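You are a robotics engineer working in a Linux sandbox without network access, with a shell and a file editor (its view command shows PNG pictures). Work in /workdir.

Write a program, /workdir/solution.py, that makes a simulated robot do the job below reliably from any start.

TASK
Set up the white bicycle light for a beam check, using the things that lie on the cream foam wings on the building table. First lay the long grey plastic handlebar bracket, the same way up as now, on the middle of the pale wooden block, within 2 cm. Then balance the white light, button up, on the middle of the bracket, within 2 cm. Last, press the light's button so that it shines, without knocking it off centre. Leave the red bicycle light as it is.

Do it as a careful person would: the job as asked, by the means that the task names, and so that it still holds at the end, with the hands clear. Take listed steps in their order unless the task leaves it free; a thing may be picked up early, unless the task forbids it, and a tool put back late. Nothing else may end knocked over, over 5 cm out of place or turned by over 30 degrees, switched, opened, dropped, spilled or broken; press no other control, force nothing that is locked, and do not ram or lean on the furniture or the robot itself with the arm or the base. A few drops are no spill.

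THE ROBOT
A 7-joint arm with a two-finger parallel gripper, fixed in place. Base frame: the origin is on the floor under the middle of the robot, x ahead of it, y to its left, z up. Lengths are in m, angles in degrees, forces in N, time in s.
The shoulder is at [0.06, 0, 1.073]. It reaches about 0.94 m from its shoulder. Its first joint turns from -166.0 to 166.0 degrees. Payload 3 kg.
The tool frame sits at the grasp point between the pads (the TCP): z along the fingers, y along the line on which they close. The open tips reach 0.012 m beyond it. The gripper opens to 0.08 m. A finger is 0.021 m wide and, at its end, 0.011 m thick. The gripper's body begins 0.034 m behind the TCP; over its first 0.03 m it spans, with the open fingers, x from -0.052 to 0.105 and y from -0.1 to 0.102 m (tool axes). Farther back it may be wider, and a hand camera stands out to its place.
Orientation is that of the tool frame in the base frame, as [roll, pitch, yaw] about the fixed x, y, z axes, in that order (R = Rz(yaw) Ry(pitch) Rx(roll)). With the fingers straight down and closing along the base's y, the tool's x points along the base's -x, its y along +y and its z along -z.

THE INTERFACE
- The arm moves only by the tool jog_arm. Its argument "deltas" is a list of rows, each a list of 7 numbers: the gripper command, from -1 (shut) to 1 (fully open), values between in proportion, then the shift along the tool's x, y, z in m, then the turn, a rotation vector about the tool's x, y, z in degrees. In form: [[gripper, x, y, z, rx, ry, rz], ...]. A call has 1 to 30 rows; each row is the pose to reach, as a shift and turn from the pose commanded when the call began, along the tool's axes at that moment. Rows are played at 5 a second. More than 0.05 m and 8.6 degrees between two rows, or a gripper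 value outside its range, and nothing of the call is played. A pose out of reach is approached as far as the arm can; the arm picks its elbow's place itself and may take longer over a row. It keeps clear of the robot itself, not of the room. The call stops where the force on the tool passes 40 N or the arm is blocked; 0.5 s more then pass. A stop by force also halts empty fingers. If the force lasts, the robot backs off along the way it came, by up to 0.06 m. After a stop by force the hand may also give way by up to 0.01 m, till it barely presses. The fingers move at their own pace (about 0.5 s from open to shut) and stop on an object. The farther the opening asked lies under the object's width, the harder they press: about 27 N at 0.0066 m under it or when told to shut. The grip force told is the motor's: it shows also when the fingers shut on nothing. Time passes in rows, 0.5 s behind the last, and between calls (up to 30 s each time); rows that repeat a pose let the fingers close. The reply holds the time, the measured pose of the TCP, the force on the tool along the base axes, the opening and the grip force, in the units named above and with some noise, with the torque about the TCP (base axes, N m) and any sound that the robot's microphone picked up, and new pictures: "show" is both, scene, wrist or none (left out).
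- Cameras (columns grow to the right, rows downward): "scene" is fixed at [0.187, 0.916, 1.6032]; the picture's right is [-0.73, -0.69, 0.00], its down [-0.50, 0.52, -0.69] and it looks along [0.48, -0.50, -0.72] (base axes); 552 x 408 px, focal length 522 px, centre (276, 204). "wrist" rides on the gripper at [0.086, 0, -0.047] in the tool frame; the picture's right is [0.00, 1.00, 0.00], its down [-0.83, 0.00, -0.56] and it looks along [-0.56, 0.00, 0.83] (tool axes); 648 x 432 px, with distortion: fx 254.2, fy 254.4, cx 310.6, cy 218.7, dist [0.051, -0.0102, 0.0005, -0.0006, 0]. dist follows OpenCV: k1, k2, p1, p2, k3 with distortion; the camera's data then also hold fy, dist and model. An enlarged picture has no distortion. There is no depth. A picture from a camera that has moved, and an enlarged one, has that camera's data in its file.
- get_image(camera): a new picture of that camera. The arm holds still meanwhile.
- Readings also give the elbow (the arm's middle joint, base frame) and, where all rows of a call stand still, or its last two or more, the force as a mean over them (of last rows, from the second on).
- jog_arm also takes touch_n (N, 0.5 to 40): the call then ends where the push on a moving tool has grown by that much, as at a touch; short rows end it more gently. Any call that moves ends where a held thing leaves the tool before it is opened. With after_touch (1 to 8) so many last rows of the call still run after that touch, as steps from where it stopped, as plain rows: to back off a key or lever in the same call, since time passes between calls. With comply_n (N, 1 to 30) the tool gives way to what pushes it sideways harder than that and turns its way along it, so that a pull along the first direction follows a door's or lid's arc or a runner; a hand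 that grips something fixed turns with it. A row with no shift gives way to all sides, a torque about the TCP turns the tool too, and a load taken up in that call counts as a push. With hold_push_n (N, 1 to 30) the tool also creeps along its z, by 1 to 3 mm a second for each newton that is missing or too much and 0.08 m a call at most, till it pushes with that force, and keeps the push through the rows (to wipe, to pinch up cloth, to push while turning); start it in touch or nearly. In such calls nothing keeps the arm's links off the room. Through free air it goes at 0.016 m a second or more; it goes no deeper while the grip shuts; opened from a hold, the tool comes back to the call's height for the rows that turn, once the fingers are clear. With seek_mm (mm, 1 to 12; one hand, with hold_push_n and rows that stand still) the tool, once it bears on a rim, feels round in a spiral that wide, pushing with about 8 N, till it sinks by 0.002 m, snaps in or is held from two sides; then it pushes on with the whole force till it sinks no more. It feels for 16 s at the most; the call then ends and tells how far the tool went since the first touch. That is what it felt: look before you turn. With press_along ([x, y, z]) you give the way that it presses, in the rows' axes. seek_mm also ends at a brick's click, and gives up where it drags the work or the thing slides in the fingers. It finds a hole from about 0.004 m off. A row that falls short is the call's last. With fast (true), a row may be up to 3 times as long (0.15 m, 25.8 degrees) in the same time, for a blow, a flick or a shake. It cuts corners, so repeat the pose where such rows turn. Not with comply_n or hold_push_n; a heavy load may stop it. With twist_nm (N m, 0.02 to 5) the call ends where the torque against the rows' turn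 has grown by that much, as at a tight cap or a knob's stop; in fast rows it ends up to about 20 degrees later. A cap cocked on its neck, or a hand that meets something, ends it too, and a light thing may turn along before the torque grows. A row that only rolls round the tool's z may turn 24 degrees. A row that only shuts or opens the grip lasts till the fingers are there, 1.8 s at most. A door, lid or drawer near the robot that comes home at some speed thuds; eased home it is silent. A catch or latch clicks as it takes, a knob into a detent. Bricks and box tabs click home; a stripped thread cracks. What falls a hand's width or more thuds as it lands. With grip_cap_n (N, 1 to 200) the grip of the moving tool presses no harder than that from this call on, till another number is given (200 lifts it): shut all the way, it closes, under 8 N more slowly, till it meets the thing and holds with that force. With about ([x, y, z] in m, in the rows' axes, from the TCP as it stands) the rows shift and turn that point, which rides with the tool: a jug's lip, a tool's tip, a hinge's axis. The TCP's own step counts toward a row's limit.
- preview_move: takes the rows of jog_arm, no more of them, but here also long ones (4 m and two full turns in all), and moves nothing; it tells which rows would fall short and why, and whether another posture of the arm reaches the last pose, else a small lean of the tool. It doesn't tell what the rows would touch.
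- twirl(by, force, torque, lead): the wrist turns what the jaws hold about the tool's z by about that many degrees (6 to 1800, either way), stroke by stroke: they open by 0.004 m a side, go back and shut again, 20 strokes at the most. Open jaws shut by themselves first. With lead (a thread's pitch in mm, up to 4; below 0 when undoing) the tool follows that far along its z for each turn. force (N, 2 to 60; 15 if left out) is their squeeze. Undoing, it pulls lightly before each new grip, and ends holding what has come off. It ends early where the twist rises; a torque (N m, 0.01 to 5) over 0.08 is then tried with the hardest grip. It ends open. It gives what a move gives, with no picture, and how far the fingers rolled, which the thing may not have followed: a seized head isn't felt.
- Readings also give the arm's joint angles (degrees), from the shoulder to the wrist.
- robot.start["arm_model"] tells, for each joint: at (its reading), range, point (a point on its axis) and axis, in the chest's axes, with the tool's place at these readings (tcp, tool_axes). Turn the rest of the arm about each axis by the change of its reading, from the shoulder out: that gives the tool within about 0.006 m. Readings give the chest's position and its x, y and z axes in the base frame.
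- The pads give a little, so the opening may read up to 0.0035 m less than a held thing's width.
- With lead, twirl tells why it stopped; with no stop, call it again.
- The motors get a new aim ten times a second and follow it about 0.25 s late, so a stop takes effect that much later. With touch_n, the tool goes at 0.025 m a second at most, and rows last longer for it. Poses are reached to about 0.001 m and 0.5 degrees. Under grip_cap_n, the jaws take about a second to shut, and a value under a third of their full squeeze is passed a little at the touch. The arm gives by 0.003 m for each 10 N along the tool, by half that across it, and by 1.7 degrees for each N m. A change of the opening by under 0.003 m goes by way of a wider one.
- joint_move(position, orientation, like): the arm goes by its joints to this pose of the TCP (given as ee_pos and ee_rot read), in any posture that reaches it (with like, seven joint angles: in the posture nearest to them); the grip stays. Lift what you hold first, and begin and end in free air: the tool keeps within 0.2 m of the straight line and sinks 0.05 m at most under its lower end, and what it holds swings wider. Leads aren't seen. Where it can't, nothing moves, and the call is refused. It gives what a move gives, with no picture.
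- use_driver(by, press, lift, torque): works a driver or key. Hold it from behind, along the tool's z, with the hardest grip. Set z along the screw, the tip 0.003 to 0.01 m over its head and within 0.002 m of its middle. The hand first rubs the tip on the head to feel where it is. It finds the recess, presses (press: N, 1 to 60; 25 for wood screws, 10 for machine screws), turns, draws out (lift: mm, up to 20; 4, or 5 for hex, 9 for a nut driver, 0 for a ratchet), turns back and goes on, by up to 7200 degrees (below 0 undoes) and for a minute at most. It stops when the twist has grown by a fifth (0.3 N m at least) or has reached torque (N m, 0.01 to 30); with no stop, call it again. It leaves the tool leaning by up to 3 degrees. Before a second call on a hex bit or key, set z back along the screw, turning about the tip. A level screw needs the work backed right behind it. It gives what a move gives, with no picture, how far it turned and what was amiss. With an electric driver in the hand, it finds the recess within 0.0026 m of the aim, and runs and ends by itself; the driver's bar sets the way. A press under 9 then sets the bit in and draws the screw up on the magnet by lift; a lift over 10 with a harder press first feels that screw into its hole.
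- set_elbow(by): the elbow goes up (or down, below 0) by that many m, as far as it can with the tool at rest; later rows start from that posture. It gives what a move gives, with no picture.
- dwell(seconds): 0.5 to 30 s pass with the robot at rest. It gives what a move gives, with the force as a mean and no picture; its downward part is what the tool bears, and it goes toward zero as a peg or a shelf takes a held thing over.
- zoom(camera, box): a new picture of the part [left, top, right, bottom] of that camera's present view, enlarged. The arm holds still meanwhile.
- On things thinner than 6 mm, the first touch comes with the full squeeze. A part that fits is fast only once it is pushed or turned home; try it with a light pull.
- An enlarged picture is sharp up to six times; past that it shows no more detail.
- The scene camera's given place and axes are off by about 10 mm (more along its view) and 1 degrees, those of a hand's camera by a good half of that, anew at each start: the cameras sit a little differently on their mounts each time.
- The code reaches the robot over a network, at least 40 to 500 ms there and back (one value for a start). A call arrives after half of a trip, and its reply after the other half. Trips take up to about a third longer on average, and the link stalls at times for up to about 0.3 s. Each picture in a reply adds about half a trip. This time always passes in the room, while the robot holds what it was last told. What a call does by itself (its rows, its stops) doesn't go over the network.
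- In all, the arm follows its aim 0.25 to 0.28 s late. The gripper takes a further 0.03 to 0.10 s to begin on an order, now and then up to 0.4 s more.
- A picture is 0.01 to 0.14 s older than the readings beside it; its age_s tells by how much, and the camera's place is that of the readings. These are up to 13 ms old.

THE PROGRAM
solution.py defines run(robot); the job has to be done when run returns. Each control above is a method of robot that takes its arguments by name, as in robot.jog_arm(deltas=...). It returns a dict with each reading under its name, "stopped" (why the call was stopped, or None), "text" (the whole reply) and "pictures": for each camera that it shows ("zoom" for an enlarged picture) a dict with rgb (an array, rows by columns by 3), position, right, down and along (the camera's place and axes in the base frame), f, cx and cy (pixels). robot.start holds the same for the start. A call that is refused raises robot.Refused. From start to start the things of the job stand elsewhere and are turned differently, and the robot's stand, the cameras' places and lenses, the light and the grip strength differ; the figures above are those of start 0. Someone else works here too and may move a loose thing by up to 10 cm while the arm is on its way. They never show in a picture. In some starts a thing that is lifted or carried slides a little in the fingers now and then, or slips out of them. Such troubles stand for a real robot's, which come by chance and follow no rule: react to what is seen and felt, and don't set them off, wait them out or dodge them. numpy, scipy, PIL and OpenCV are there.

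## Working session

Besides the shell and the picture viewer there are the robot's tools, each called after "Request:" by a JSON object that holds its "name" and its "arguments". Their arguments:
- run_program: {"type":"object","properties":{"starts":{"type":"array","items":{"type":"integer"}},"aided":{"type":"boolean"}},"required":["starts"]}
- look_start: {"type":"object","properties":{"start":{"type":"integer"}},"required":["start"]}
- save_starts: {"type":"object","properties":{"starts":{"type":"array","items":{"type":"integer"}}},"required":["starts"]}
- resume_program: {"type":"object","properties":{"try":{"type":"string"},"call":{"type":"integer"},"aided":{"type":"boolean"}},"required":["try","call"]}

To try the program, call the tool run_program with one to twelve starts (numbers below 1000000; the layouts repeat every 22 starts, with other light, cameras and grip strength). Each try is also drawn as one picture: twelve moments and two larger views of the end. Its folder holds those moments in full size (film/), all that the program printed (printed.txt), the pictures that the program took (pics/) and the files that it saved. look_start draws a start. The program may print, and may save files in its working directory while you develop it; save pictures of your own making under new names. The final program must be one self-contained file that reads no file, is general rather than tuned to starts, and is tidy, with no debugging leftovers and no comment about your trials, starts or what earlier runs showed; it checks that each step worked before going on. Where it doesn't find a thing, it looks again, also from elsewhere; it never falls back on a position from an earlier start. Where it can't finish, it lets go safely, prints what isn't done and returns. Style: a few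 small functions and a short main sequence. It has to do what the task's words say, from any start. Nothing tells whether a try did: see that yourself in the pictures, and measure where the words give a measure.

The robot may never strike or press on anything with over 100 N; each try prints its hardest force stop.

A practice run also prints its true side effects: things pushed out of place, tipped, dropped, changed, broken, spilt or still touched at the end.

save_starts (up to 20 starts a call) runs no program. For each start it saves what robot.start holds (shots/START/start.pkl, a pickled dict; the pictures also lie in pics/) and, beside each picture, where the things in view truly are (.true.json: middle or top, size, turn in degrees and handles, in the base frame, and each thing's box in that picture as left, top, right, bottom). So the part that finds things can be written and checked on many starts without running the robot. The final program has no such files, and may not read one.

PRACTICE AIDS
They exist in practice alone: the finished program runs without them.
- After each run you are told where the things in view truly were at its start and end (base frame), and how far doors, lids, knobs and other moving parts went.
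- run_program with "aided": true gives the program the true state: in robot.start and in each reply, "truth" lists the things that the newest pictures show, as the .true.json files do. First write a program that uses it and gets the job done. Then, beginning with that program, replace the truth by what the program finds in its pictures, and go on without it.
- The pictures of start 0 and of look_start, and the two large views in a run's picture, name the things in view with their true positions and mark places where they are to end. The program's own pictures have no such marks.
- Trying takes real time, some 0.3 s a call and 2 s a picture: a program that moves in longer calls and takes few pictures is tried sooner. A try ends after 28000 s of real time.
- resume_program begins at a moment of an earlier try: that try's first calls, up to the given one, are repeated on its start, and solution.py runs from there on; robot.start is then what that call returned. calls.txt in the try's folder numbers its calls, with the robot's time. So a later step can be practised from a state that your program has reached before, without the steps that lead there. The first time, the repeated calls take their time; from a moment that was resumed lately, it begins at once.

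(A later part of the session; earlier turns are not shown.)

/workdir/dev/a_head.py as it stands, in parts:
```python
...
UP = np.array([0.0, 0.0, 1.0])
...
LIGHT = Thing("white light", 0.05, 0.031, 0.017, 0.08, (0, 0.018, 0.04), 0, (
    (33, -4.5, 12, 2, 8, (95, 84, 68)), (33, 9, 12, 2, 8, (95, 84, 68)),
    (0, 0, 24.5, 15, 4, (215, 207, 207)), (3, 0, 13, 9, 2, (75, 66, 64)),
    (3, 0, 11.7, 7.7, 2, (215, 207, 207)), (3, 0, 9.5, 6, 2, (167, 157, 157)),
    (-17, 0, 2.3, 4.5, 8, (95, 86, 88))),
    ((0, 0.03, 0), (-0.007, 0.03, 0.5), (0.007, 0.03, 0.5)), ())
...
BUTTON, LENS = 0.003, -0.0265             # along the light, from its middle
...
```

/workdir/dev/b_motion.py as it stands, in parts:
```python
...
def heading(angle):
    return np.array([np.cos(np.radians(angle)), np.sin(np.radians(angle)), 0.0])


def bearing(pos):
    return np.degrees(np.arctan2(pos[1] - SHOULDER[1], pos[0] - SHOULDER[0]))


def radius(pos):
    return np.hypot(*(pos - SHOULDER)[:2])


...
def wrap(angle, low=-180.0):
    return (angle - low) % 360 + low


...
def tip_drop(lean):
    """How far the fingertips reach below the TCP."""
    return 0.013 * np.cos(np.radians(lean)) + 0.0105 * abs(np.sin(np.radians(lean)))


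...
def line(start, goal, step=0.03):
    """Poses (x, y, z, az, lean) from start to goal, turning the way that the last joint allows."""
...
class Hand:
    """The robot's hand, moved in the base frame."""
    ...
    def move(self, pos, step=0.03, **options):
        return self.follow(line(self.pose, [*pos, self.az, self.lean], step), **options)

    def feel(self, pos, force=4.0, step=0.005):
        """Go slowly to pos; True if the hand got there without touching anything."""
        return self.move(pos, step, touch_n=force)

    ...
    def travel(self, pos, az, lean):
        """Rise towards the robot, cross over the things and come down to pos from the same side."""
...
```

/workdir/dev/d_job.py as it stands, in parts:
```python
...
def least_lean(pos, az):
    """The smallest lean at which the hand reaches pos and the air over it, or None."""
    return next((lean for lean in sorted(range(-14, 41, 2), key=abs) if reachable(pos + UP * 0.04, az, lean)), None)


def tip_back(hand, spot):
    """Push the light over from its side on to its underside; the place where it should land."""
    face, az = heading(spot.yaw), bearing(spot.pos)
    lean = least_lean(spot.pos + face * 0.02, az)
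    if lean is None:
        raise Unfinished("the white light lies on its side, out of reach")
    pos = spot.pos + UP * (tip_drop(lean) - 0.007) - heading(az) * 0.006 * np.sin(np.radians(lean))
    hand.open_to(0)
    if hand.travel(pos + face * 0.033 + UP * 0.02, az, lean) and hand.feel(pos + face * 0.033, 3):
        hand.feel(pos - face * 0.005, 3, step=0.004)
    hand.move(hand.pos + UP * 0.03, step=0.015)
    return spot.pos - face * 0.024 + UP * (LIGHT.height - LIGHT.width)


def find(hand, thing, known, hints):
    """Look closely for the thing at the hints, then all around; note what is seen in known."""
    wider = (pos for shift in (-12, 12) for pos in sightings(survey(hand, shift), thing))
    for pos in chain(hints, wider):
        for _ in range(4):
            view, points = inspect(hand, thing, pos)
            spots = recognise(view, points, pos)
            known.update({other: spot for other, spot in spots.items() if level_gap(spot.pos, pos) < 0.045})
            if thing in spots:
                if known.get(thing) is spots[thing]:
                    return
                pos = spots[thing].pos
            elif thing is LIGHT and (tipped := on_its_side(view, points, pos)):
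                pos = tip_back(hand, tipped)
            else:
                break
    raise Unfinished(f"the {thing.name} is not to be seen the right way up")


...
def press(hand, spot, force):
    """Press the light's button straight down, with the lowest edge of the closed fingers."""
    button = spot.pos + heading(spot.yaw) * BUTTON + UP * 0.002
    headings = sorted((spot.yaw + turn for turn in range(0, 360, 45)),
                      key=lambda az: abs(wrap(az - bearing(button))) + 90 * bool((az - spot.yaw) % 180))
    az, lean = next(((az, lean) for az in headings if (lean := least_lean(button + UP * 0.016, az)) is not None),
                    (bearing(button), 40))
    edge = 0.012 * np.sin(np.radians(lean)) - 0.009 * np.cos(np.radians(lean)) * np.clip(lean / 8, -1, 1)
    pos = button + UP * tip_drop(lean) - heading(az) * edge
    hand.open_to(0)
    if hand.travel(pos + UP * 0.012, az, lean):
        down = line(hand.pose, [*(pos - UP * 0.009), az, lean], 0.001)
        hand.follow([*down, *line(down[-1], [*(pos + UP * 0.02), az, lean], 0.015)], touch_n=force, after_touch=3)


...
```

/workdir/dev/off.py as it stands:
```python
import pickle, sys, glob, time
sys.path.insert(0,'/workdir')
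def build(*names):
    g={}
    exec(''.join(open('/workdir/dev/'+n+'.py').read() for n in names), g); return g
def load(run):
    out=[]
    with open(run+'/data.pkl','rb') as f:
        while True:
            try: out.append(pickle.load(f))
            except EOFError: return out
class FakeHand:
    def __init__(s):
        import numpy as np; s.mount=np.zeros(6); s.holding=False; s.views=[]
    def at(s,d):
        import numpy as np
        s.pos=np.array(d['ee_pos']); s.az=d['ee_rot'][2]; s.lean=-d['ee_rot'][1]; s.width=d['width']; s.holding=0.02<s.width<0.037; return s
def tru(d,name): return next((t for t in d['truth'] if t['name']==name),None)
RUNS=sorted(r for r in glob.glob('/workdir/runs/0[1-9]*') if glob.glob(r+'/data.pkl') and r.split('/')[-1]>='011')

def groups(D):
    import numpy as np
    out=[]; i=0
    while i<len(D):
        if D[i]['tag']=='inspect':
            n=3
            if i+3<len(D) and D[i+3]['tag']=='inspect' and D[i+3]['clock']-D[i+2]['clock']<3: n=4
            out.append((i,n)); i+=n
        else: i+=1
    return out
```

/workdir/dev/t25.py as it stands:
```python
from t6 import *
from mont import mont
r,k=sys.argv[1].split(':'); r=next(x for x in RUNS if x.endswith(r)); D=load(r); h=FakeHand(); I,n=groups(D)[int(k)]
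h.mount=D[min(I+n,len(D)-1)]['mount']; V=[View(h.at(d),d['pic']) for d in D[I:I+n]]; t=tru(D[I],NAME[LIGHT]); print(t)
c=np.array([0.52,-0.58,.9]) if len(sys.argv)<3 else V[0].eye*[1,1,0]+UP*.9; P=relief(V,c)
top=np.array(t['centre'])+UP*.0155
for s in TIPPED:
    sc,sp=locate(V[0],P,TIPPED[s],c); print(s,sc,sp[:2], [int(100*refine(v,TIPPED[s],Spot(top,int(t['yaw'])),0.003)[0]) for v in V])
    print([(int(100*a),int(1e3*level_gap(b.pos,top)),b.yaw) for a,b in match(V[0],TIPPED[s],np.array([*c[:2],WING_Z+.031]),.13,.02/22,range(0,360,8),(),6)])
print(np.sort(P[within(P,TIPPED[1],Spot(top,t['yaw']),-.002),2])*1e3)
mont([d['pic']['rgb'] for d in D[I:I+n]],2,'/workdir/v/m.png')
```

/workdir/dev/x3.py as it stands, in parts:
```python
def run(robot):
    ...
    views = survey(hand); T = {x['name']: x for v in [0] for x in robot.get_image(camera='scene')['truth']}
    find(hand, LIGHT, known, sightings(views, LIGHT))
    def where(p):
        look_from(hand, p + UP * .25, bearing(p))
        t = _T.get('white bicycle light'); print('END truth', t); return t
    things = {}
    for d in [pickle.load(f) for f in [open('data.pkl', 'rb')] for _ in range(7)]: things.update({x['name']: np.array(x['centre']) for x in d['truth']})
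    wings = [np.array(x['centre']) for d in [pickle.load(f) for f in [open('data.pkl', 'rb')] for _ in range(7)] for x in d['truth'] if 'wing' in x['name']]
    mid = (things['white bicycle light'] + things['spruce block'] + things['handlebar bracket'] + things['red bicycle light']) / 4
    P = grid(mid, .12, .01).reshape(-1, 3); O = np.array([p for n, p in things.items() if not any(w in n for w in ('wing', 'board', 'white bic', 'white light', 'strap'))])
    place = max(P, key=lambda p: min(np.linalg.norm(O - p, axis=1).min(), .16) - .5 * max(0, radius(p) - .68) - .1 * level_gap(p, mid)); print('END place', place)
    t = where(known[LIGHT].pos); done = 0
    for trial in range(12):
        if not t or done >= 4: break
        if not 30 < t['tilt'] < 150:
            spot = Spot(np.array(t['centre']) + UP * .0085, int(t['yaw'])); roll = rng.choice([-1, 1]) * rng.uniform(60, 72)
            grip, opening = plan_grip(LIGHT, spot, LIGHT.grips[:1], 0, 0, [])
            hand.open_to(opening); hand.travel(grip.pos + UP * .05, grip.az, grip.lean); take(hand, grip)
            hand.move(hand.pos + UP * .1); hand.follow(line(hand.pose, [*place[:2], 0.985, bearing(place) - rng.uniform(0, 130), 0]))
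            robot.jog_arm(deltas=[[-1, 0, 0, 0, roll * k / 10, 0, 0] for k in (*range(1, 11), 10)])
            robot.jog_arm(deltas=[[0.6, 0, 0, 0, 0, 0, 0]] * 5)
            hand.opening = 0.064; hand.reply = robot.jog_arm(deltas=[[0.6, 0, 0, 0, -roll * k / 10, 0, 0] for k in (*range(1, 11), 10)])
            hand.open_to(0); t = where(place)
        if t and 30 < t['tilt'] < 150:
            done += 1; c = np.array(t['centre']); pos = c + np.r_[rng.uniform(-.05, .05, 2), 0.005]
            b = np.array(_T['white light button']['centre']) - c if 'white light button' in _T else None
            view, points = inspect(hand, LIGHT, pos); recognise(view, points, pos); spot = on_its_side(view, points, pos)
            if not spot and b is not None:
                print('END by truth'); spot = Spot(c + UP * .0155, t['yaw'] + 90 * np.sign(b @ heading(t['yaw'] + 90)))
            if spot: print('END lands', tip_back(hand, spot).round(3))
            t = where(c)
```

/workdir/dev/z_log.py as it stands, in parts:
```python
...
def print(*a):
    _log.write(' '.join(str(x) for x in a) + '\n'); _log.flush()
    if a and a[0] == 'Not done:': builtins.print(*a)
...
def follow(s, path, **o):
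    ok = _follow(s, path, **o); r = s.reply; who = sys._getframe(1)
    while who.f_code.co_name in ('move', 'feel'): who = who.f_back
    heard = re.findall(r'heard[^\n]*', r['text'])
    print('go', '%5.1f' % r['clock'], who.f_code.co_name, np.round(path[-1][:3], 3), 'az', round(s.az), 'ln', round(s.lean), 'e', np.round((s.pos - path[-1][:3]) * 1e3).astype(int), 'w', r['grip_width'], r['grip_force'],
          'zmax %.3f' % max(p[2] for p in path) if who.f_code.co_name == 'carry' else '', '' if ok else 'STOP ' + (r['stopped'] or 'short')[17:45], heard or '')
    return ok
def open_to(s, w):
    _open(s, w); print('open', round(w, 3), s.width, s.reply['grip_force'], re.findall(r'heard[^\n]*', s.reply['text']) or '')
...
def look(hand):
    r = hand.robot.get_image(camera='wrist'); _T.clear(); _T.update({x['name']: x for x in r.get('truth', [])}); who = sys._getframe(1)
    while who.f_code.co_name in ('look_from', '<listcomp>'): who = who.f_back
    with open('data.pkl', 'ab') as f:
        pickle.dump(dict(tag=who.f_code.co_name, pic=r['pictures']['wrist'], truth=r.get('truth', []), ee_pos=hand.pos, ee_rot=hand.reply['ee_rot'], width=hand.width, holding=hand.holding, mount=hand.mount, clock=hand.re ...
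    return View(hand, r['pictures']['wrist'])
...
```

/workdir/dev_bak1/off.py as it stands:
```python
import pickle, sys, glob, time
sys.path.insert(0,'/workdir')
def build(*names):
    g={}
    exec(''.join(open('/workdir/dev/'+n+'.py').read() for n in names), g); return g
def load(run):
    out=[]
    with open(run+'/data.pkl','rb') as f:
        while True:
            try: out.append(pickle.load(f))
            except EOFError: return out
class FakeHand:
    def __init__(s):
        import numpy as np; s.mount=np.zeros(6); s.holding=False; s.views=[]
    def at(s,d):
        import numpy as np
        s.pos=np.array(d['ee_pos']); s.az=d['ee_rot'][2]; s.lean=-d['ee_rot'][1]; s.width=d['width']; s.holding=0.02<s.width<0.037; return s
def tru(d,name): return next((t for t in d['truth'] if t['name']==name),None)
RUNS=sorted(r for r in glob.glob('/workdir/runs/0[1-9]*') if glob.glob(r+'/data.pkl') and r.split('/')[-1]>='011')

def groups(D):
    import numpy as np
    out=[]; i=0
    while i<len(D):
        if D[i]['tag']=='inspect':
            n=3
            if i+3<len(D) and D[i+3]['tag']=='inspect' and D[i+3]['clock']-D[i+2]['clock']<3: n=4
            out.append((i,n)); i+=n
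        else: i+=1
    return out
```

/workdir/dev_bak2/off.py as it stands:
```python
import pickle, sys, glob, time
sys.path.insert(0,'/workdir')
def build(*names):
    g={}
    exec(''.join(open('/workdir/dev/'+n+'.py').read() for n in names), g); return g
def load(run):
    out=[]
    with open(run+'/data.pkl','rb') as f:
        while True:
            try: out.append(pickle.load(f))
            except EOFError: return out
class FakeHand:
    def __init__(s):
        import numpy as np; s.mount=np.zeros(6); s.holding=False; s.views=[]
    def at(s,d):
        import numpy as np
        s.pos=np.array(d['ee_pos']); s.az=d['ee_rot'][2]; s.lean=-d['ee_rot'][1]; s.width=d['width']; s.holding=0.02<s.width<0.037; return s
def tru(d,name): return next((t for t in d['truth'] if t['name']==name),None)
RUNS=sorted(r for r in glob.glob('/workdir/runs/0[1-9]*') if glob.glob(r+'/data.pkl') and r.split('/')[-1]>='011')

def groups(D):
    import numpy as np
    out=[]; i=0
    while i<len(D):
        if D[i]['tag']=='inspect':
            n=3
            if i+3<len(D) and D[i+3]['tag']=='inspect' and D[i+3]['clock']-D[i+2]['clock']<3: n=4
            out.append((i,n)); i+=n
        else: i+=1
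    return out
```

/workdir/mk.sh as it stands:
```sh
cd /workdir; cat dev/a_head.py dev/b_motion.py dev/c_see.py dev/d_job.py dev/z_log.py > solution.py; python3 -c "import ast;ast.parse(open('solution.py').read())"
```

```bash
cd /workdir && python3 - <<'E'
J='dev/d_job.py'
s=open(J).read(); i=s.index('def tip_back'); j=s.index('def find(')
s=s[:i]+'''def poking(pos, yaw):
    """The (az, lean) for working at pos with closed fingers: headed along yaw, if that is in reach."""
    headings = sorted((yaw + turn for turn in range(0, 360, 45)),
                      key=lambda az: abs(wrap(az - bearing(pos))) + 90 * bool((az - yaw) % 180))
    leans = ((az, least_lean(pos + UP * 0.016, az)) for az in headings)
    return next(((az, lean) for az, lean in leans if lean is not None), (bearing(pos), 40))


def tip_back(hand, spot):
    """Turn the light from its side on to its underside with a rising push; where it should land."""
    face, (az, lean) = heading(spot.yaw), poking(spot.pos, spot.yaw)
    start = spot.pos + face * 0.029 + UP * (tip_drop(lean) - 0.016)
    hand.open_to(0)
    if hand.travel(start + UP * 0.03, az, lean) and hand.feel(start, 3):
        hand.feel(start - face * 0.033 + UP * 0.024, 3, step=0.004)
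    hand.move(hand.pos + UP * 0.03, step=0.015)
    return spot.pos - face * 0.03 + UP * (LIGHT.height - LIGHT.width)


'''+s[j:]
i=s.index("    headings = sorted((spot.yaw + turn for turn in range(0, 360, 45)),"); j=s.index("    edge = 0.012")
s=s[:i]+"    az, lean = poking(button, spot.yaw)\n"+s[j:]
open(J,'w').write(s)
E
cat dev/a_head.py dev/b_motion.py dev/c_see.py dev/d_job.py dev/z_log.py dev/x3.py > solution.py
cat > e.sh <<'E'
for r in "$@"; do echo == $r; grep -E 'END|SEE side|STOP' $r/log.txt | sed "s/  */ /g; s/'name.*'centre'//; s/'size[^]]*\]//; s/, 'foot.*//; s/END //; s/array//" | grep -v '^lands\|^place' | cut -c1-130; tail -3 $r/printed.txt; done
E
cd dev; python3 t25.py 026_start19:1 x | head -6
```

```text
{'name': 'white bicycle light', 'centre': [0.467, -0.566, 0.902], 'size': [0.05, 0.031, 0.017], 'yaw': 121.0, 'tilt': 87, 'foot_top_z': [0.885, 0.919]}Traceback (most recent call last):
  File "/workdir/dev/t25.py", line 8, in <module>
    sc,sp=locate(V[0],P,TIPPED[s],c); print(s,sc,sp[:2], [int(100*refine(v,TIPPED[s],Spot(top,int(t['yaw'])),0.003)[0]) for v in V])
          ~~~~~~^^^^^^^^^^^^^^^^^^^^
  File "<string>", line 390, in locate
  File "<string>", line 297, in within
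  File "<string>", line 297, in <genexpr>
AttributeError: 'numpy.ndarray' object has no attribute 'pos'
```

Request:
{"name": "run_program", "arguments": {"starts": [0], "aided": true}}

```text
start 0: the program ran to its end; ended at 266 s after 133 calls; force stops 0; side effects: front light tipped; front light was dropped, not set down; picture: runs/027_start0/film.png
truly, at the start (base frame, m): handlebar bracket middle [0.54, 0.775, 0.896], turned -90.0 degrees; spruce block middle [0.689, 0.386, 0.901], turned 4.0 degrees; white bicycle light middle [0.496, 0.501, 0.894], turned -121.0 degrees; white light button middle [0.495, 0.499, 0.904], slid to -0.0 (shut 0.0, open 0.001); blue battery pack middle [0.293, 0.329, 0.915], turned -96.0 degrees; foam wing middle [0.289, 0.432, 0.884], turned -90.0 degrees; balance lead middle [0.202, 0.324, 0.911], turned to -0.1 degrees (shut -80.0, open 80.0); red battery lead middle [0.214, 0.345, 0.9], turned to -0.5 degrees (shut -70.0, open 70.0); black battery lead middle [0.217, 0.331, 0.898], turned to -0.3 degrees (shut -70.0, open 70.0); white battery pack middle [0.344, 0.49, 0.904], turned -88.0 degrees; red battery lead middle [0.149, 0.364, 0.925], turned to -0.0 degrees (shut -80.0, open 80.0); black battery lead middle [0.179, 0.366, 0.902], turned to 0.0 degrees (shut -80.0, open 80.0); black battery lead middle [0.263, 0.479, 0.892], turned to -0.4 degrees (shut -70.0, open 70.0); red battery lead middle [0.259, 0.484, 0.893], turned to -0.6 degrees (shut -70.0, open 70.0); balance lead middle [0.227, 0.485, 0.9], turned to -0.9 degrees (shut -80.0, open 80.0); red battery lead middle [0.169, 0.388, 0.894], turned to 0.0 degrees (shut -80.0, open 80.0)
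truly, at the end (base frame, m): handlebar bracket middle [0.54, 0.775, 0.896], turned -90.0 degrees; spruce block middle [0.689, 0.386, 0.901], turned 4.0 degrees; white bicycle light middle [0.541, 0.497, 0.9], turned -140.0 degrees; white light button middle [0.545, 0.487, 0.901], slid to -0.0 (shut 0.0, open 0.001); rubber strap middle [0.494, 0.468, 0.903], turned to 4.6 degrees (shut -85.0, open 85.0); white battery pack middle [0.344, 0.49, 0.904], turned -88.0 degrees; foam wing middle [0.289, 0.432, 0.884], turned -90.0 degrees; fibreboard building board middle [0.372, 0.555, 0.874], turned -90.0 degrees; red light button middle [0.675, 0.651, 0.91], slid to -0.0 (shut 0.0, open 0.001); blue battery pack middle [0.293, 0.329, 0.915], turned -96.0 degrees; red bicycle light middle [0.672, 0.65, 0.9], turned 0.0 degrees; blue battery pack middle [0.303, 0.607, 0.914], turned -94.0 degrees; black battery lead middle [0.263, 0.479, 0.892], turned to -0.5 degrees (shut -70.0, open 70.0); rubber strap middle [0.727, 0.631, 0.896], turned to 0.2 degrees (shut -85.0, open 85.0); foam wing middle [0.285, 0.688, 0.883], turned -90.0 degrees; balance lead middle [0.227, 0.485, 0.9], turned to -1.4 degrees (shut -80.0, open 80.0)
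truly, parts that move: white light button slides from 0 (shut) to 1 (open) mm: -0 at the start, -0 to -0 on the way, -0 at the end; balance lead turns from -80 (shut) to 80 (open) degrees: -0.1 at the start, -0.3 to -0.1 on the way, -0.3 at the end; red battery lead turns from -70 (shut) to 70 (open) degrees: -0.5 at the start, -0.6 to -0.5 on the way, -0.6 at the end; black battery lead turns from -70 (shut) to 70 (open) degrees: -0.3 at the start, -0.6 to -0.3 on the way, -0.6 at the end; red battery lead turns from -80 (shut) to 80 (open) degrees: -0 at the start, -0 to -0 on the way, -0 at the end; black battery lead turns from -80 (shut) to 80 (open) degrees: 0 at the start, 0 to 0 on the way, 0 at the end; black battery lead turns from -70 (shut) to 70 (open) degrees: -0.4 at the start, -0.5 to -0.4 on the way, -0.5 at the end; red battery lead turns from -70 (shut) to 70 (open) degrees: -0.6 at the start, -0.6 to -0.6 on the way, -0.6 at the end
```

```bash
cd /workdir && sh e.sh runs/027_*
```

```text
== runs/027_start0
truth {: [0.496, 0.501, 0.894], , 'yaw': -121.0, 'tilt': 3
truth {: [0.564, 0.456, 0.903], , 'yaw': -151.0, 'tilt': 87
SEE side (([0.564, 0.455, 0.916]), 298, 'err [ 0 -1 -2] 89 tilt 87') [45, 52, 56, 62]
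truth {: [0.558, 0.469, 0.902], , 'yaw': -146.0, 'tilt': 88
SEE side (([0.556, 0.468, 0.916]), 302, 'err [-2 -1 -1] 88 tilt 88') [46, 49, 63, 71]
truth {: [0.552, 0.479, 0.901], , 'yaw': -144.0, 'tilt': 88
SEE side (([0.551, 0.478, 0.914]), 306, 'err [-1 -1 -2] 90 tilt 88') [42, 43, 44, 81]
truth {: [0.547, 0.488, 0.901], , 'yaw': -142.0, 'tilt': 88
SEE side (([0.546, 0.487, 0.914]), 306, 'err [-1 -1 -2] 88 tilt 88') [43, 43, 48, 72]
truth {: [0.541, 0.497, 0.9], , 'yaw': -140.0, 'tilt': 88
```

View /workdir/v/m.png

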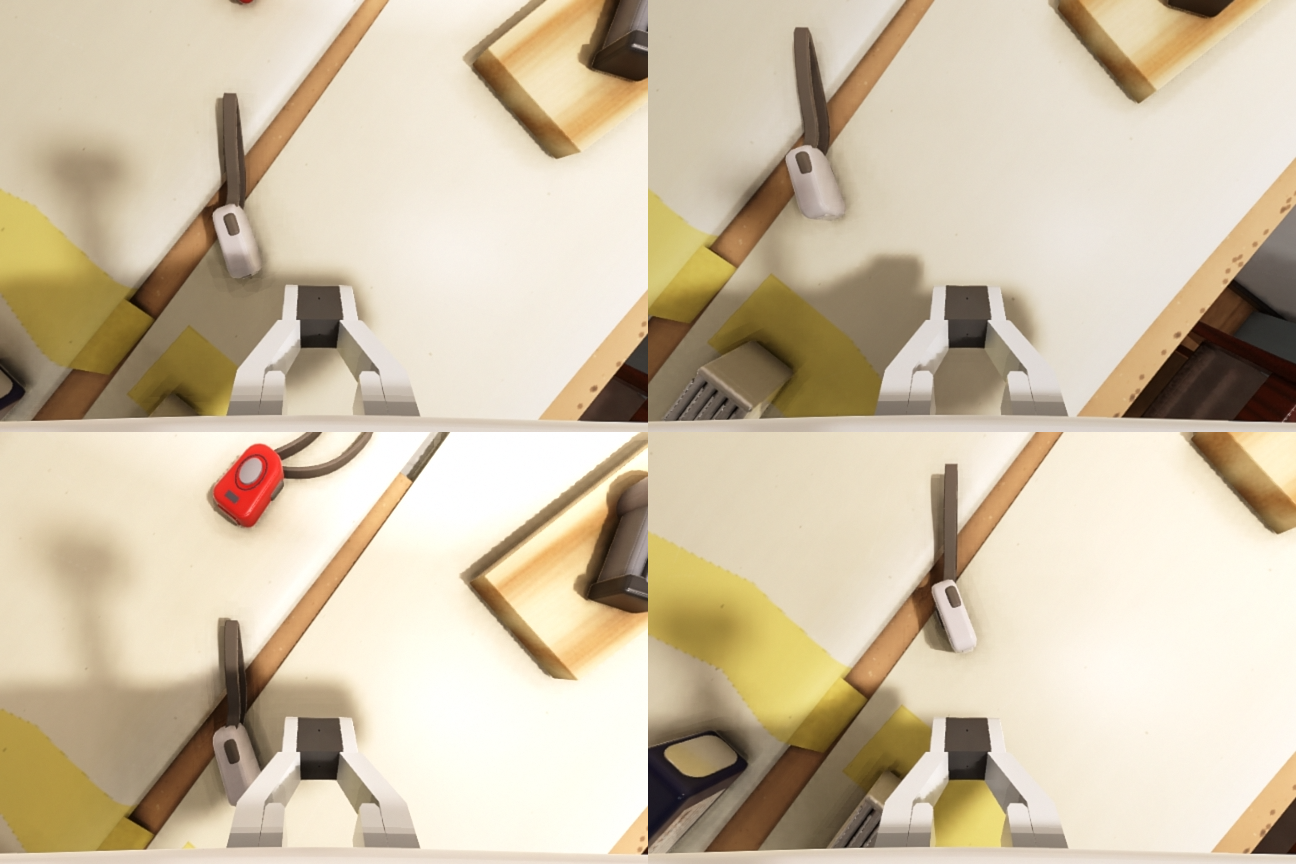

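```bash
cd /workdir && grep -n 'tip_back' runs/027_start0/log.txt | head -3 | cut -c1-120; grep -n get_image runs/027_start0/calls.txt | sed -n 12,19p; python3 - <<'E'
import sys; sys.path.insert(0,'dev')
from off import *
D=load('runs/027_start0'); print(D[-1]['mount']*1e3, [(d['tag'],d['clock']) for d in D[10:18]])
E
```

```text
41:go 125.1 tip_back [0.577 0.429 0.913] az -62 ln 0 e [ 2  1 -1] w 0.0 21.1   
42:go 128.0 tip_back [0.562 0.459 0.937] az -62 ln 0 e [ 0  1 -2] w 0.0 21.1   
43:go 129.4 tip_back [0.562 0.459 0.965] az -62 ln 0 e [-1  0  2] w 0.0 21.1   
33:33 48.9 s get_image
37:37 64.5 s get_image
53:53 91.3 s get_image
56:56 93.7 s get_image
58:58 95.2 s get_image
60:60 97.0 s get_image
62:62 98.7 s get_image
73:73 135.4 s get_image
[  0.84865161   3.79658477   1.38537145   3.35761512  -0.22260286
 -13.06384809] [('inspect', 48.9), ('where', 64.5), ('where', 91.0), ('inspect', 93.6), ('inspect', 95.1), ('inspect', 96.9), ('inspect', 98.6), ('where', 135.3)]
```

```bash
cd /workdir && cat > dev/x4.py <<'E'

def run(robot):
    hand = Hand(robot); hand.reply = robot.dwell(seconds=0.5); hand.opening = 0
    def truth():
        look(hand); t = _T.get('white bicycle light')
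        if t: print('END', t['centre'], t['yaw'], t['tilt'], hand.reply['wrist_force'], hand.pos.round(3))
        return t
    for off, push in [(0.003, 1.5), (0.0, 1.5), (0.003, 3), (-0.004, 3)]:
        t = truth(); c = np.array(t['centre'])
        if not 30 < t['tilt'] < 150: break
        b = np.array(_T['white light button']['centre']) - c
        yaw = t['yaw'] + 90 * np.sign(b @ heading(t['yaw'] + 90)); face = heading(yaw); az, lean = poking(c, yaw)
        start = c + UP * (0.0155 + tip_drop(lean)) - face * (off + 0.0105)
        print('END try', off, push)
        hand.travel(start + UP * 0.012, az, lean); hand.feel(start - UP * 0.008, push, step=0.002); p = hand.pos; truth()
        for a in np.radians([10, 20, 30, 40, 50, 60]):
            hand.move(p - face * 0.031 * np.sin(a) - UP * 0.031 * (1 - np.cos(a)), 0.003); truth()
        hand.move(hand.pos + UP * 0.05)
    truth()
E
cat dev/a_head.py dev/b_motion.py dev/c_see.py dev/d_job.py dev/z_log.py dev/x4.py > solution.py
```

```text
(no output)
```

Request:
{"name": "resume_program", "arguments": {"try": "027_start0", "call": 62, "aided": true}}

```text
start 0: the program ran to its end; ended at 116 s after 22 calls; force stops 0; side effects: front light was dropped, not set down; picture: runs/028_start0/film.png
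truly, at the start (base frame, m): handlebar bracket middle [0.54, 0.775, 0.896], turned -90.0 degrees; spruce block middle [0.689, 0.386, 0.901], turned 4.0 degrees; white bicycle light middle [0.496, 0.501, 0.894], turned -121.0 degrees; white light button middle [0.495, 0.499, 0.904], slid to -0.0 (shut 0.0, open 0.001); blue battery pack middle [0.293, 0.329, 0.915], turned -96.0 degrees; foam wing middle [0.289, 0.432, 0.884], turned -90.0 degrees; balance lead middle [0.202, 0.324, 0.911], turned to -0.1 degrees (shut -80.0, open 80.0); red battery lead middle [0.214, 0.345, 0.9], turned to -0.5 degrees (shut -70.0, open 70.0); black battery lead middle [0.217, 0.331, 0.898], turned to -0.3 degrees (shut -70.0, open 70.0); white battery pack middle [0.344, 0.49, 0.904], turned -88.0 degrees; red battery lead middle [0.149, 0.364, 0.925], turned to -0.0 degrees (shut -80.0, open 80.0); black battery lead middle [0.179, 0.366, 0.902], turned to 0.0 degrees (shut -80.0, open 80.0); black battery lead middle [0.263, 0.479, 0.892], turned to -0.4 degrees (shut -70.0, open 70.0); red battery lead middle [0.259, 0.484, 0.893], turned to -0.6 degrees (shut -70.0, open 70.0); balance lead middle [0.227, 0.485, 0.9], turned to -0.9 degrees (shut -80.0, open 80.0); red battery lead middle [0.169, 0.388, 0.894], turned to 0.0 degrees (shut -80.0, open 80.0)
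truly, at the end (base frame, m): handlebar bracket middle [0.54, 0.775, 0.896], turned -90.0 degrees; spruce block middle [0.689, 0.386, 0.901], turned 4.0 degrees; white bicycle light middle [0.564, 0.459, 0.896], turned -164.0 degrees; white light button middle [0.561, 0.459, 0.906], slid to -0.0 (shut 0.0, open 0.001); rubber strap middle [0.511, 0.448, 0.891], turned to 0.2 degrees (shut -85.0, open 85.0); red bicycle light middle [0.672, 0.65, 0.9], turned 0.0 degrees; red light button middle [0.675, 0.651, 0.91], slid to -0.0 (shut 0.0, open 0.001); white battery pack middle [0.344, 0.49, 0.904], turned -88.0 degrees; foam wing middle [0.289, 0.432, 0.884], turned -90.0 degrees; rubber strap middle [0.727, 0.631, 0.896], turned to 0.2 degrees (shut -85.0, open 85.0); fibreboard building board middle [0.373, 0.555, 0.874], turned -90.0 degrees; blue battery pack middle [0.303, 0.607, 0.914], turned -94.0 degrees; foam wing middle [0.285, 0.688, 0.883], turned -90.0 degrees; black battery lead middle [0.263, 0.479, 0.892], turned to -0.5 degrees (shut -70.0, open 70.0); blue battery pack middle [0.293, 0.329, 0.915], turned -96.0 degrees; balance lead middle [0.227, 0.485, 0.9], turned to -1.4 degrees (shut -80.0, open 80.0)
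truly, parts that move: white light button slides from 0 (shut) to 1 (open) mm: -0 at the start, -0 to -0 on the way, -0 at the end; balance lead turns from -80 (shut) to 80 (open) degrees: -0.1 at the start, -0.1 to -0.1 on the way, -0.1 at the end; red battery lead turns from -70 (shut) to 70 (open) degrees: -0.5 at the start, -0.6 to -0.5 on the way, -0.6 at the end; black battery lead turns from -70 (shut) to 70 (open) degrees: -0.3 at the start, -0.4 to -0.3 on the way, -0.4 at the end; red battery lead turns from -80 (shut) to 80 (open) degrees: -0 at the start, -0 to -0 on the way, -0 at the end; black battery lead turns from -80 (shut) to 80 (open) degrees: 0 at the start, 0 to 0 on the way, 0 at the end; black battery lead turns from -70 (shut) to 70 (open) degrees: -0.4 at the start, -0.5 to -0.4 on the way, -0.5 at the end; red battery lead turns from -70 (shut) to 70 (open) degrees: -0.6 at the start, -0.7 to -0.6 on the way, -0.7 at the end
```

```bash
cd /workdir && sh e.sh runs/028_*
```

```text
== runs/028_start0
[0.566, 0.455, 0.903] -151.0 87 [0.0, 0.1, 0.0] [0.506 0.41 0.983]
try 0.003 1.5
go 105.8 run [0.559 0.467 0.924] az -61 ln 0 e [ 0 -1 6] w 0.0001 21.1 STOP the force on the tool chang 
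[0.567, 0.456, 0.902] -151.0 87 [-0.4, -0.4, 0.9] [0.56 0.466 0.93 ]
[0.567, 0.456, 0.903] -151.0 87 [-0.3, -0.2, 0.4] [0.556 0.471 0.93 ]
[0.567, 0.459, 0.903] -152.0 80 [-0.3, 0.2, 3.6] [0.556 0.475 0.929]
[0.564, 0.459, 0.897] -164.0 3 [0.6, -0.6, 0.2] [0.551 0.479 0.924]
[0.564, 0.459, 0.896] -164.0 3 [0.3, 0.2, 0.1] [0.55 0.483 0.923]
[0.564, 0.459, 0.896] -164.0 3 [-0.3, -0.1, 0.5] [0.549 0.486 0.918]
[0.564, 0.459, 0.896] -164.0 3 [-0.2, 0.0, 0.2] [0.547 0.49 0.914]
[0.564, 0.459, 0.896] -164.0 3 [0.7, 0.7, -0.4] [0.548 0.49 0.967]
[0.564, 0.459, 0.896] -164.0 3 [0.7, 0.7, -0.4] [0.548 0.49 0.967]
```

```bash
cd /workdir && python3 - <<'E'
J='dev/d_job.py'
s=open(J).read(); i=s.index('def poking'); j=s.index('def find(')
s=s[:i]+'''def poking(pos, yaw):
    """The (TCP, az, lean) with the lowest edge of the closed fingers at pos, along yaw if it can be."""
    headings = sorted((yaw + turn for turn in range(0, 360, 45)),
                      key=lambda az: abs(wrap(az - bearing(pos))) + 90 * bool((az - yaw) % 180))
    leans = ((az, least_lean(pos + UP * 0.016, az)) for az in headings)
    az, lean = next(((az, lean) for az, lean in leans if lean is not None), (bearing(pos), 40))
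    edge = 0.012 * np.sin(np.radians(lean)) - 0.009 * np.cos(np.radians(lean)) * np.clip(lean / 8, -1, 1)
    return pos + UP * tip_drop(lean) - heading(az) * edge, az, lean


def tip_back(hand, spot):
    """Roll the light from its side on to its underside, with the edge of a fingertip on top of it."""
    face, (pos, az, lean) = heading(spot.yaw), poking(spot.pos, spot.yaw)
    breadth = 1 if (az - spot.yaw) % 180 else max(0, 1 - abs(lean) / 8)
    pos -= face * (0.002 + 0.0105 * breadth)
    hand.open_to(0)
    if hand.travel(pos + UP * 0.014, az, lean) and not hand.feel(pos - UP * 0.006, 2, step=0.002):
        arc = [UP * (np.cos(turn) - 1) - face * np.sin(turn) for turn in np.radians(range(5, 55, 5))]
        hand.follow([np.array([*(hand.pos + LIGHT.width * shift), az, lean]) for shift in arc], touch_n=15)
    hand.move(hand.pos + UP * 0.03, step=0.015)


'''+s[j:]
s=s.replace('''                pos = tip_back(hand, tipped)
''','''                tip_back(hand, tipped)
                pos = tipped.pos + UP * (LIGHT.height - LIGHT.width)
''')
i=s.index("    button = spot.pos + heading(spot.yaw) * BUTTON"); j=s.index("    hand.open_to(0)\n    if hand.travel(pos + UP * 0.012")
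s=s[:i]+"    pos, az, lean = poking(spot.pos + heading(spot.yaw) * BUTTON + UP * 0.002, spot.yaw)\n"+s[j:]
open(J,'w').write(s)
s=open('dev/x3.py').read()
s=s.replace("if spot: print('END lands', tip_back(hand, spot).round(3))","if spot: tip_back(hand, spot); print('END att', int(wrap(hand.az - spot.yaw)), int(hand.lean), round(radius(spot.pos), 2))")
s=s.replace("mid = (things['white bicycle light'] +","mid = (things['spruce block'] +").replace("- .68)","- RMAX)").replace("def run(robot):\n","def run(robot):\n    RMAX = 0.68 if robot.start['ee_pos'][1] > 0 else 0.8\n")
s=s.replace("hand.follow(line(hand.pose, [*place[:2], 0.985, bearing(place) - rng.uniform(0, 130), 0]))","hand.follow(line(hand.pose, [*place[:2], 0.985, bearing(place) - rng.uniform(0, 130), 0]))")
open('dev/x3.py','w').write(s)
E
cat dev/a_head.py dev/b_motion.py dev/c_see.py dev/d_job.py dev/z_log.py dev/x3.py > solution.py
cd dev; sed -i 's/sc,sp=locate(V\[0\],P,TIPPED\[s\],c)/sc,sp=locate(V[0],P,TIPPED[s],Spot(top,int(t["yaw"])))/' t25.py; python3 t25.py 026_start19:1 x | head -6
```

```text
{'name': 'white bicycle light', 'centre': [0.467, -0.566, 0.902], 'size': [0.05, 0.031, 0.017], 'yaw': 121.0, 'tilt': 87, 'foot_top_z': [0.885, 0.919]}
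1 0.4432715 (array([ 0.5, -0.6,  0.9]), 119) [44, 74, 0, 50]
[(14, 91, 272), (-10, 125, 352), (15, 94, 272), (14, 120, 272), (48, 122, 88), (10, 91, 272)]
-1 0.11847052565580043 (array([ 0.5, -0.6,  0.9]), 121) [11, 2, 0, 7]
[(-12, 120, 272), (44, 121, 88), (61, 125, 352), (9, 99, 88), (5, 89, 88), (27, 142, 88)]
[914. 914. 914. 914. 916. 916. 916. 916. 916. 916. 916. 916. 916. 916. 916. 916. 916. 916.]
```

Request:
{"name": "run_program", "arguments": {"starts": [0,19], "aided": true}}

```text
start 0: the program crashed; ended at 253 s after 146 calls; force stops 0; side effects: front light was dropped, not set down; picture: runs/029_start0/film.png
truly, at the start (base frame, m): handlebar bracket middle [0.54, 0.775, 0.896], turned -90.0 degrees; spruce block middle [0.689, 0.386, 0.901], turned 4.0 degrees; white bicycle light middle [0.496, 0.501, 0.894], turned -121.0 degrees; white light button middle [0.495, 0.499, 0.904], slid to -0.0 (shut 0.0, open 0.001); blue battery pack middle [0.293, 0.329, 0.915], turned -96.0 degrees; foam wing middle [0.289, 0.432, 0.884], turned -90.0 degrees; balance lead middle [0.202, 0.324, 0.911], turned to -0.1 degrees (shut -80.0, open 80.0); red battery lead middle [0.214, 0.345, 0.9], turned to -0.5 degrees (shut -70.0, open 70.0); black battery lead middle [0.217, 0.331, 0.898], turned to -0.3 degrees (shut -70.0, open 70.0); white battery pack middle [0.344, 0.49, 0.904], turned -88.0 degrees; red battery lead middle [0.149, 0.364, 0.925], turned to -0.0 degrees (shut -80.0, open 80.0); black battery lead middle [0.179, 0.366, 0.902], turned to 0.0 degrees (shut -80.0, open 80.0); black battery lead middle [0.263, 0.479, 0.892], turned to -0.4 degrees (shut -70.0, open 70.0); red battery lead middle [0.259, 0.484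, 0.893], turned to -0.6 degrees (shut -70.0, open 70.0); balance lead middle [0.227, 0.485, 0.9], turned to -0.9 degrees (shut -80.0, open 80.0); red battery lead middle [0.169, 0.388, 0.894], turned to 0.0 degrees (shut -80.0, open 80.0)
truly, at the end (base frame, m): handlebar bracket middle [0.54, 0.775, 0.896], turned -90.0 degrees; spruce block middle [0.689, 0.386, 0.901], turned 4.0 degrees; white bicycle light middle [0.582, 0.458, 0.896], turned -178.0 degrees; white light button middle [0.579, 0.458, 0.906], slid to -0.0 (shut 0.0, open 0.001); rubber strap middle [0.527, 0.46, 0.891], turned to 0.2 degrees (shut -85.0, open 85.0); white battery pack middle [0.344, 0.49, 0.904], turned -88.0 degrees; foam wing middle [0.289, 0.432, 0.884], turned -90.0 degrees; red light button middle [0.675, 0.651, 0.91], slid to -0.0 (shut 0.0, open 0.001); red bicycle light middle [0.672, 0.65, 0.9], turned 0.0 degrees; rubber strap middle [0.727, 0.631, 0.896], turned to 0.2 degrees (shut -85.0, open 85.0); fibreboard building board middle [0.373, 0.555, 0.874], turned -90.0 degrees; blue battery pack middle [0.303, 0.607, 0.914], turned -94.0 degrees; blue battery pack middle [0.293, 0.329, 0.915], turned -96.0 degrees; black battery lead middle [0.263, 0.479, 0.892], turned to -0.5 degrees (shut -70.0, open 70.0); foam wing middle [0.285, 0.688, 0.883], turned -90.0 degrees; balance lead middle [0.227, 0.485, 0.899], turned to -2.4 degrees (shut -80.0, open 80.0)
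truly, parts that move: white light button slides from 0 (shut) to 1 (open) mm: -0 at the start, -0 to -0 on the way, -0 at the end; balance lead turns from -80 (shut) to 80 (open) degrees: -0.1 at the start, -0.1 to -0.1 on the way, -0.1 at the end; red battery lead turns from -70 (shut) to 70 (open) degrees: -0.5 at the start, -0.5 to -0.5 on the way, -0.5 at the end; black battery lead turns from -70 (shut) to 70 (open) degrees: -0.3 at the start, -0.3 to -0.3 on the way, -0.3 at the end; red battery lead turns from -80 (shut) to 80 (open) degrees: -0 at the start, -0 to -0 on the way, -0 at the end; black battery lead turns from -80 (shut) to 80 (open) degrees: 0 at the start, 0 to 0 on the way, 0 at the end; black battery lead turns from -70 (shut) to 70 (open) degrees: -0.4 at the start, -0.4 to -0.4 on the way, -0.4 at the end; red battery lead turns from -70 (shut) to 70 (open) degrees: -0.6 at the start, -0.6 to -0.6 on the way, -0.6 at the end
Traceback (most recent call last):
  File "solution.py", line 845, in run
    hand.open_to(0); t = where(place)
                         ~~~~~^^^^^^^
  File "solution.py", line 826, in where
    look_from(hand, p + UP * .25, bearing(p))
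    ~~~~~~~~~^^^^^^^^^^^^^^^^^^^^^^^^^^^^^^^^
  File "solution.py", line 256, in look_from
    hand.travel(pos - heading(bearing(eye)) * beyond, az, lean)
    ~~~~~~~~~~~^^^^^^^^^^^^^^^^^^^^^^^^^^^^^^^^^^^^^^^^^^^^^^^^
  File "solution.py", line 172, in travel
    self.move(overhead(self.pos, height))
    ~~~~~~~~~^^^^^^^^^^^^^^^^^^^^^^^^^^^^
  File "solution.py", line 158, in move
    return self.follow(line(self.pose, [*pos, self.az, self.lean], step), **options)
           ~~~~~~~~~~~^^^^^^^^^^^^^^^^^^^^^^^^^^^^^^^^^^^^^^^^^^^^^^^^^^^^^^^^^^^^^^
  File "solution.py", line 781, in follow
    ok = _follow(s, path, **o); r = s.reply; who = sys._getframe(1)
  File "solution.py", line 152, in follow
    self.reply = self.robot.jog_arm(deltas=np.array(rows).tolist(), **options)
                 ~~~~~~~~~~~~~~~~~~^^^^^^^^^^^^^^^^^^^^^^^^^^^^^^^^^^^^^^^^^^^
Refused: row 1 steps farther than a row can; nothing moved

start 19: the program crashed; ended at 93 s after 50 calls; force stops 0; side effects: none; picture: runs/029_start19/film.png
truly, at the start (base frame, m): handlebar bracket middle [0.766, -0.566, 0.897], turned 180.0 degrees; spruce block middle [0.427, -0.789, 0.899], turned -103.0 degrees; white bicycle light middle [0.467, -0.454, 0.896], turned -139.0 degrees; white light button middle [0.466, -0.456, 0.906], slid to -0.0 (shut 0.0, open 0.001); rubber strap middle [0.424, -0.487, 0.893], turned to 0.2 degrees (shut -85.0, open 85.0); blue battery pack middle [0.329, -0.293, 0.915], turned 174.0 degrees; foam wing middle [0.432, -0.289, 0.884], turned 180.0 degrees; white battery pack middle [0.489, -0.344, 0.904], turned -178.0 degrees; black battery lead middle [0.479, -0.263, 0.892], turned to -0.4 degrees (shut -70.0, open 70.0); red battery lead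 middle [0.484, -0.259, 0.893], turned to -0.6 degrees (shut -70.0, open 70.0); red battery lead middle [0.345, -0.214, 0.9], turned to -0.5 degrees (shut -70.0, open 70.0); black battery lead middle [0.331, -0.217, 0.898], turned to -0.3 degrees (shut -70.0, open 70.0); balance lead middle [0.324, -0.202, 0.911], turned to -0.1 degrees (shut -80.0, open 80.0); balance lead middle [0.485, -0.227, 0.9], turned to -0.9 degrees (shut -80.0, open 80.0); black battery lead middle [0.366, -0.179, 0.902], turned to 0.0 degrees (shut -80.0, open 80.0); black battery lead middle [0.475, -0.209, 0.89], turned to 0.0 degrees (shut -80.0, open 80.0)
truly, at the end (base frame, m): handlebar bracket middle [0.766, -0.566, 0.897], turned 180.0 degrees; spruce block middle [0.427, -0.789, 0.899], turned -103.0 degrees; white bicycle light middle [0.477, -0.44, 0.895], turned -138.0 degrees; white light button middle [0.476, -0.442, 0.905], slid to -0.0 (shut 0.0, open 0.001); red light button middle [0.65, -0.675, 0.91], slid to -0.0 (shut 0.0, open 0.001); red bicycle light middle [0.65, -0.672, 0.9], turned -90.0 degrees; rubber strap middle [0.434, -0.474, 0.892], turned to 0.2 degrees (shut -85.0, open 85.0); rubber strap middle [0.631, -0.727, 0.896], turned to 0.2 degrees (shut -85.0, open 85.0); white battery pack middle [0.489, -0.344, 0.904], turned -178.0 degrees; foam wing middle [0.432, -0.289, 0.884], turned 180.0 degrees; fibreboard building board middle [0.555, -0.373, 0.874], turned 180.0 degrees; blue battery pack middle [0.607, -0.304, 0.914], turned 176.0 degrees; foam wing middle [0.688, -0.285, 0.883], turned 180.0 degrees; blue battery pack middle [0.329, -0.293, 0.915], turned 174.0 degrees; thread spool middle [0.872, -0.618, 1.078], turned -133.0 degrees; steel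 pin middle [0.864, -0.514, 1.064], turned 122.0 degrees
truly, parts that move: white light button slides from 0 (shut) to 1 (open) mm: -0 at the start, -0 to -0 on the way, -0 at the end; rubber strap turns from -85 (shut) to 85 (open) degrees: 0.2 at the start, -0 to 9.8 on the way, 9.8 at the end; black battery lead turns from -70 (shut) to 70 (open) degrees: -0.4 at the start, -0.5 to -0.4 on the way, -0.5 at the end; red battery lead turns from -70 (shut) to 70 (open) degrees: -0.6 at the start, -0.7 to -0.6 on the way, -0.7 at the end; red battery lead turns from -70 (shut) to 70 (open) degrees: -0.5 at the start, -0.5 to -0.5 on the way, -0.5 at the end; black battery lead turns from -70 (shut) to 70 (open) degrees: -0.3 at the start, -0.3 to -0.3 on the way, -0.3 at the end; balance lead turns from -80 (shut) to 80 (open) degrees: -0.1 at the start, -0.1 to -0.1 on the way, -0.1 at the end; balance lead turns from -80 (shut) to 80 (open) degrees: -0.9 at the start, -0.9 to -0.9 on the way, -0.9 at the end
Traceback (most recent call last):
  File "solution.py", line 845, in run
    hand.open_to(0); t = where(place)
                         ~~~~~^^^^^^^
  File "solution.py", line 826, in where
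    look_from(hand, p + UP * .25, bearing(p))
    ~~~~~~~~~^^^^^^^^^^^^^^^^^^^^^^^^^^^^^^^^
  File "solution.py", line 256, in look_from
    hand.travel(pos - heading(bearing(eye)) * beyond, az, lean)
    ~~~~~~~~~~~^^^^^^^^^^^^^^^^^^^^^^^^^^^^^^^^^^^^^^^^^^^^^^^^
  File "solution.py", line 172, in travel
    self.move(overhead(self.pos, height))
    ~~~~~~~~~^^^^^^^^^^^^^^^^^^^^^^^^^^^^
  File "solution.py", line 158, in move
    return self.follow(line(self.pose, [*pos, self.az, self.lean], step), **options)
           ~~~~~~~~~~~^^^^^^^^^^^^^^^^^^^^^^^^^^^^^^^^^^^^^^^^^^^^^^^^^^^^^^^^^^^^^^
  File "solution.py", line 781, in follow
    ok = _follow(s, path, **o); r = s.reply; who = sys._getframe(1)
  File "solution.py", line 152, in follow
    self.reply = self.robot.jog_arm(deltas=np.array(rows).tolist(), **options)
                 ~~~~~~~~~~~~~~~~~~^^^^^^^^^^^^^^^^^^^^^^^^^^^^^^^^^^^^^^^^^^^
Refused: row 1 steps farther than a row can; nothing moved
```

```bash
cd /workdir && sh e.sh runs/029_*
```

```text
== runs/029_start0
truth {: [0.496, 0.501, 0.894], , 'yaw': -121.0, 'tilt': 3
go 72.9 take [0.496 0.501 0.9 ] az 59 ln 0 e [1 0 5] w 0.0483 0.1 STOP the force on the tool chang 
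truth {: [0.589, 0.505, 0.894], , 'yaw': -153.0, 'tilt': 3
truth {: [0.575, 0.512, 0.894], , 'yaw': -166.0, 'tilt': 3
truth {: [0.581, 0.501, 0.894], , 'yaw': 176.0, 'tilt': 3
truth {: [0.582, 0.471, 0.896], , 'yaw': -137.0, 'tilt': 3
truth {: [0.578, 0.494, 0.895], , 'yaw': -177.0, 'tilt': 3
truth {: [0.578, 0.508, 0.894], , 'yaw': -169.0, 'tilt': 3
Refused: row 1 steps farther than a row can; nothing moved
== runs/029_start19
truth {: [0.467, -0.454, 0.896], , 'yaw': -139.0, 'tilt': 3
go 77.0 run [ 0.466 -0.454 1.004] az 41 ln 0 e [-1 0 0] w 0.0 34.8 STOP the held thing left the too 
Refused: row 1 steps farther than a row can; nothing moved
```

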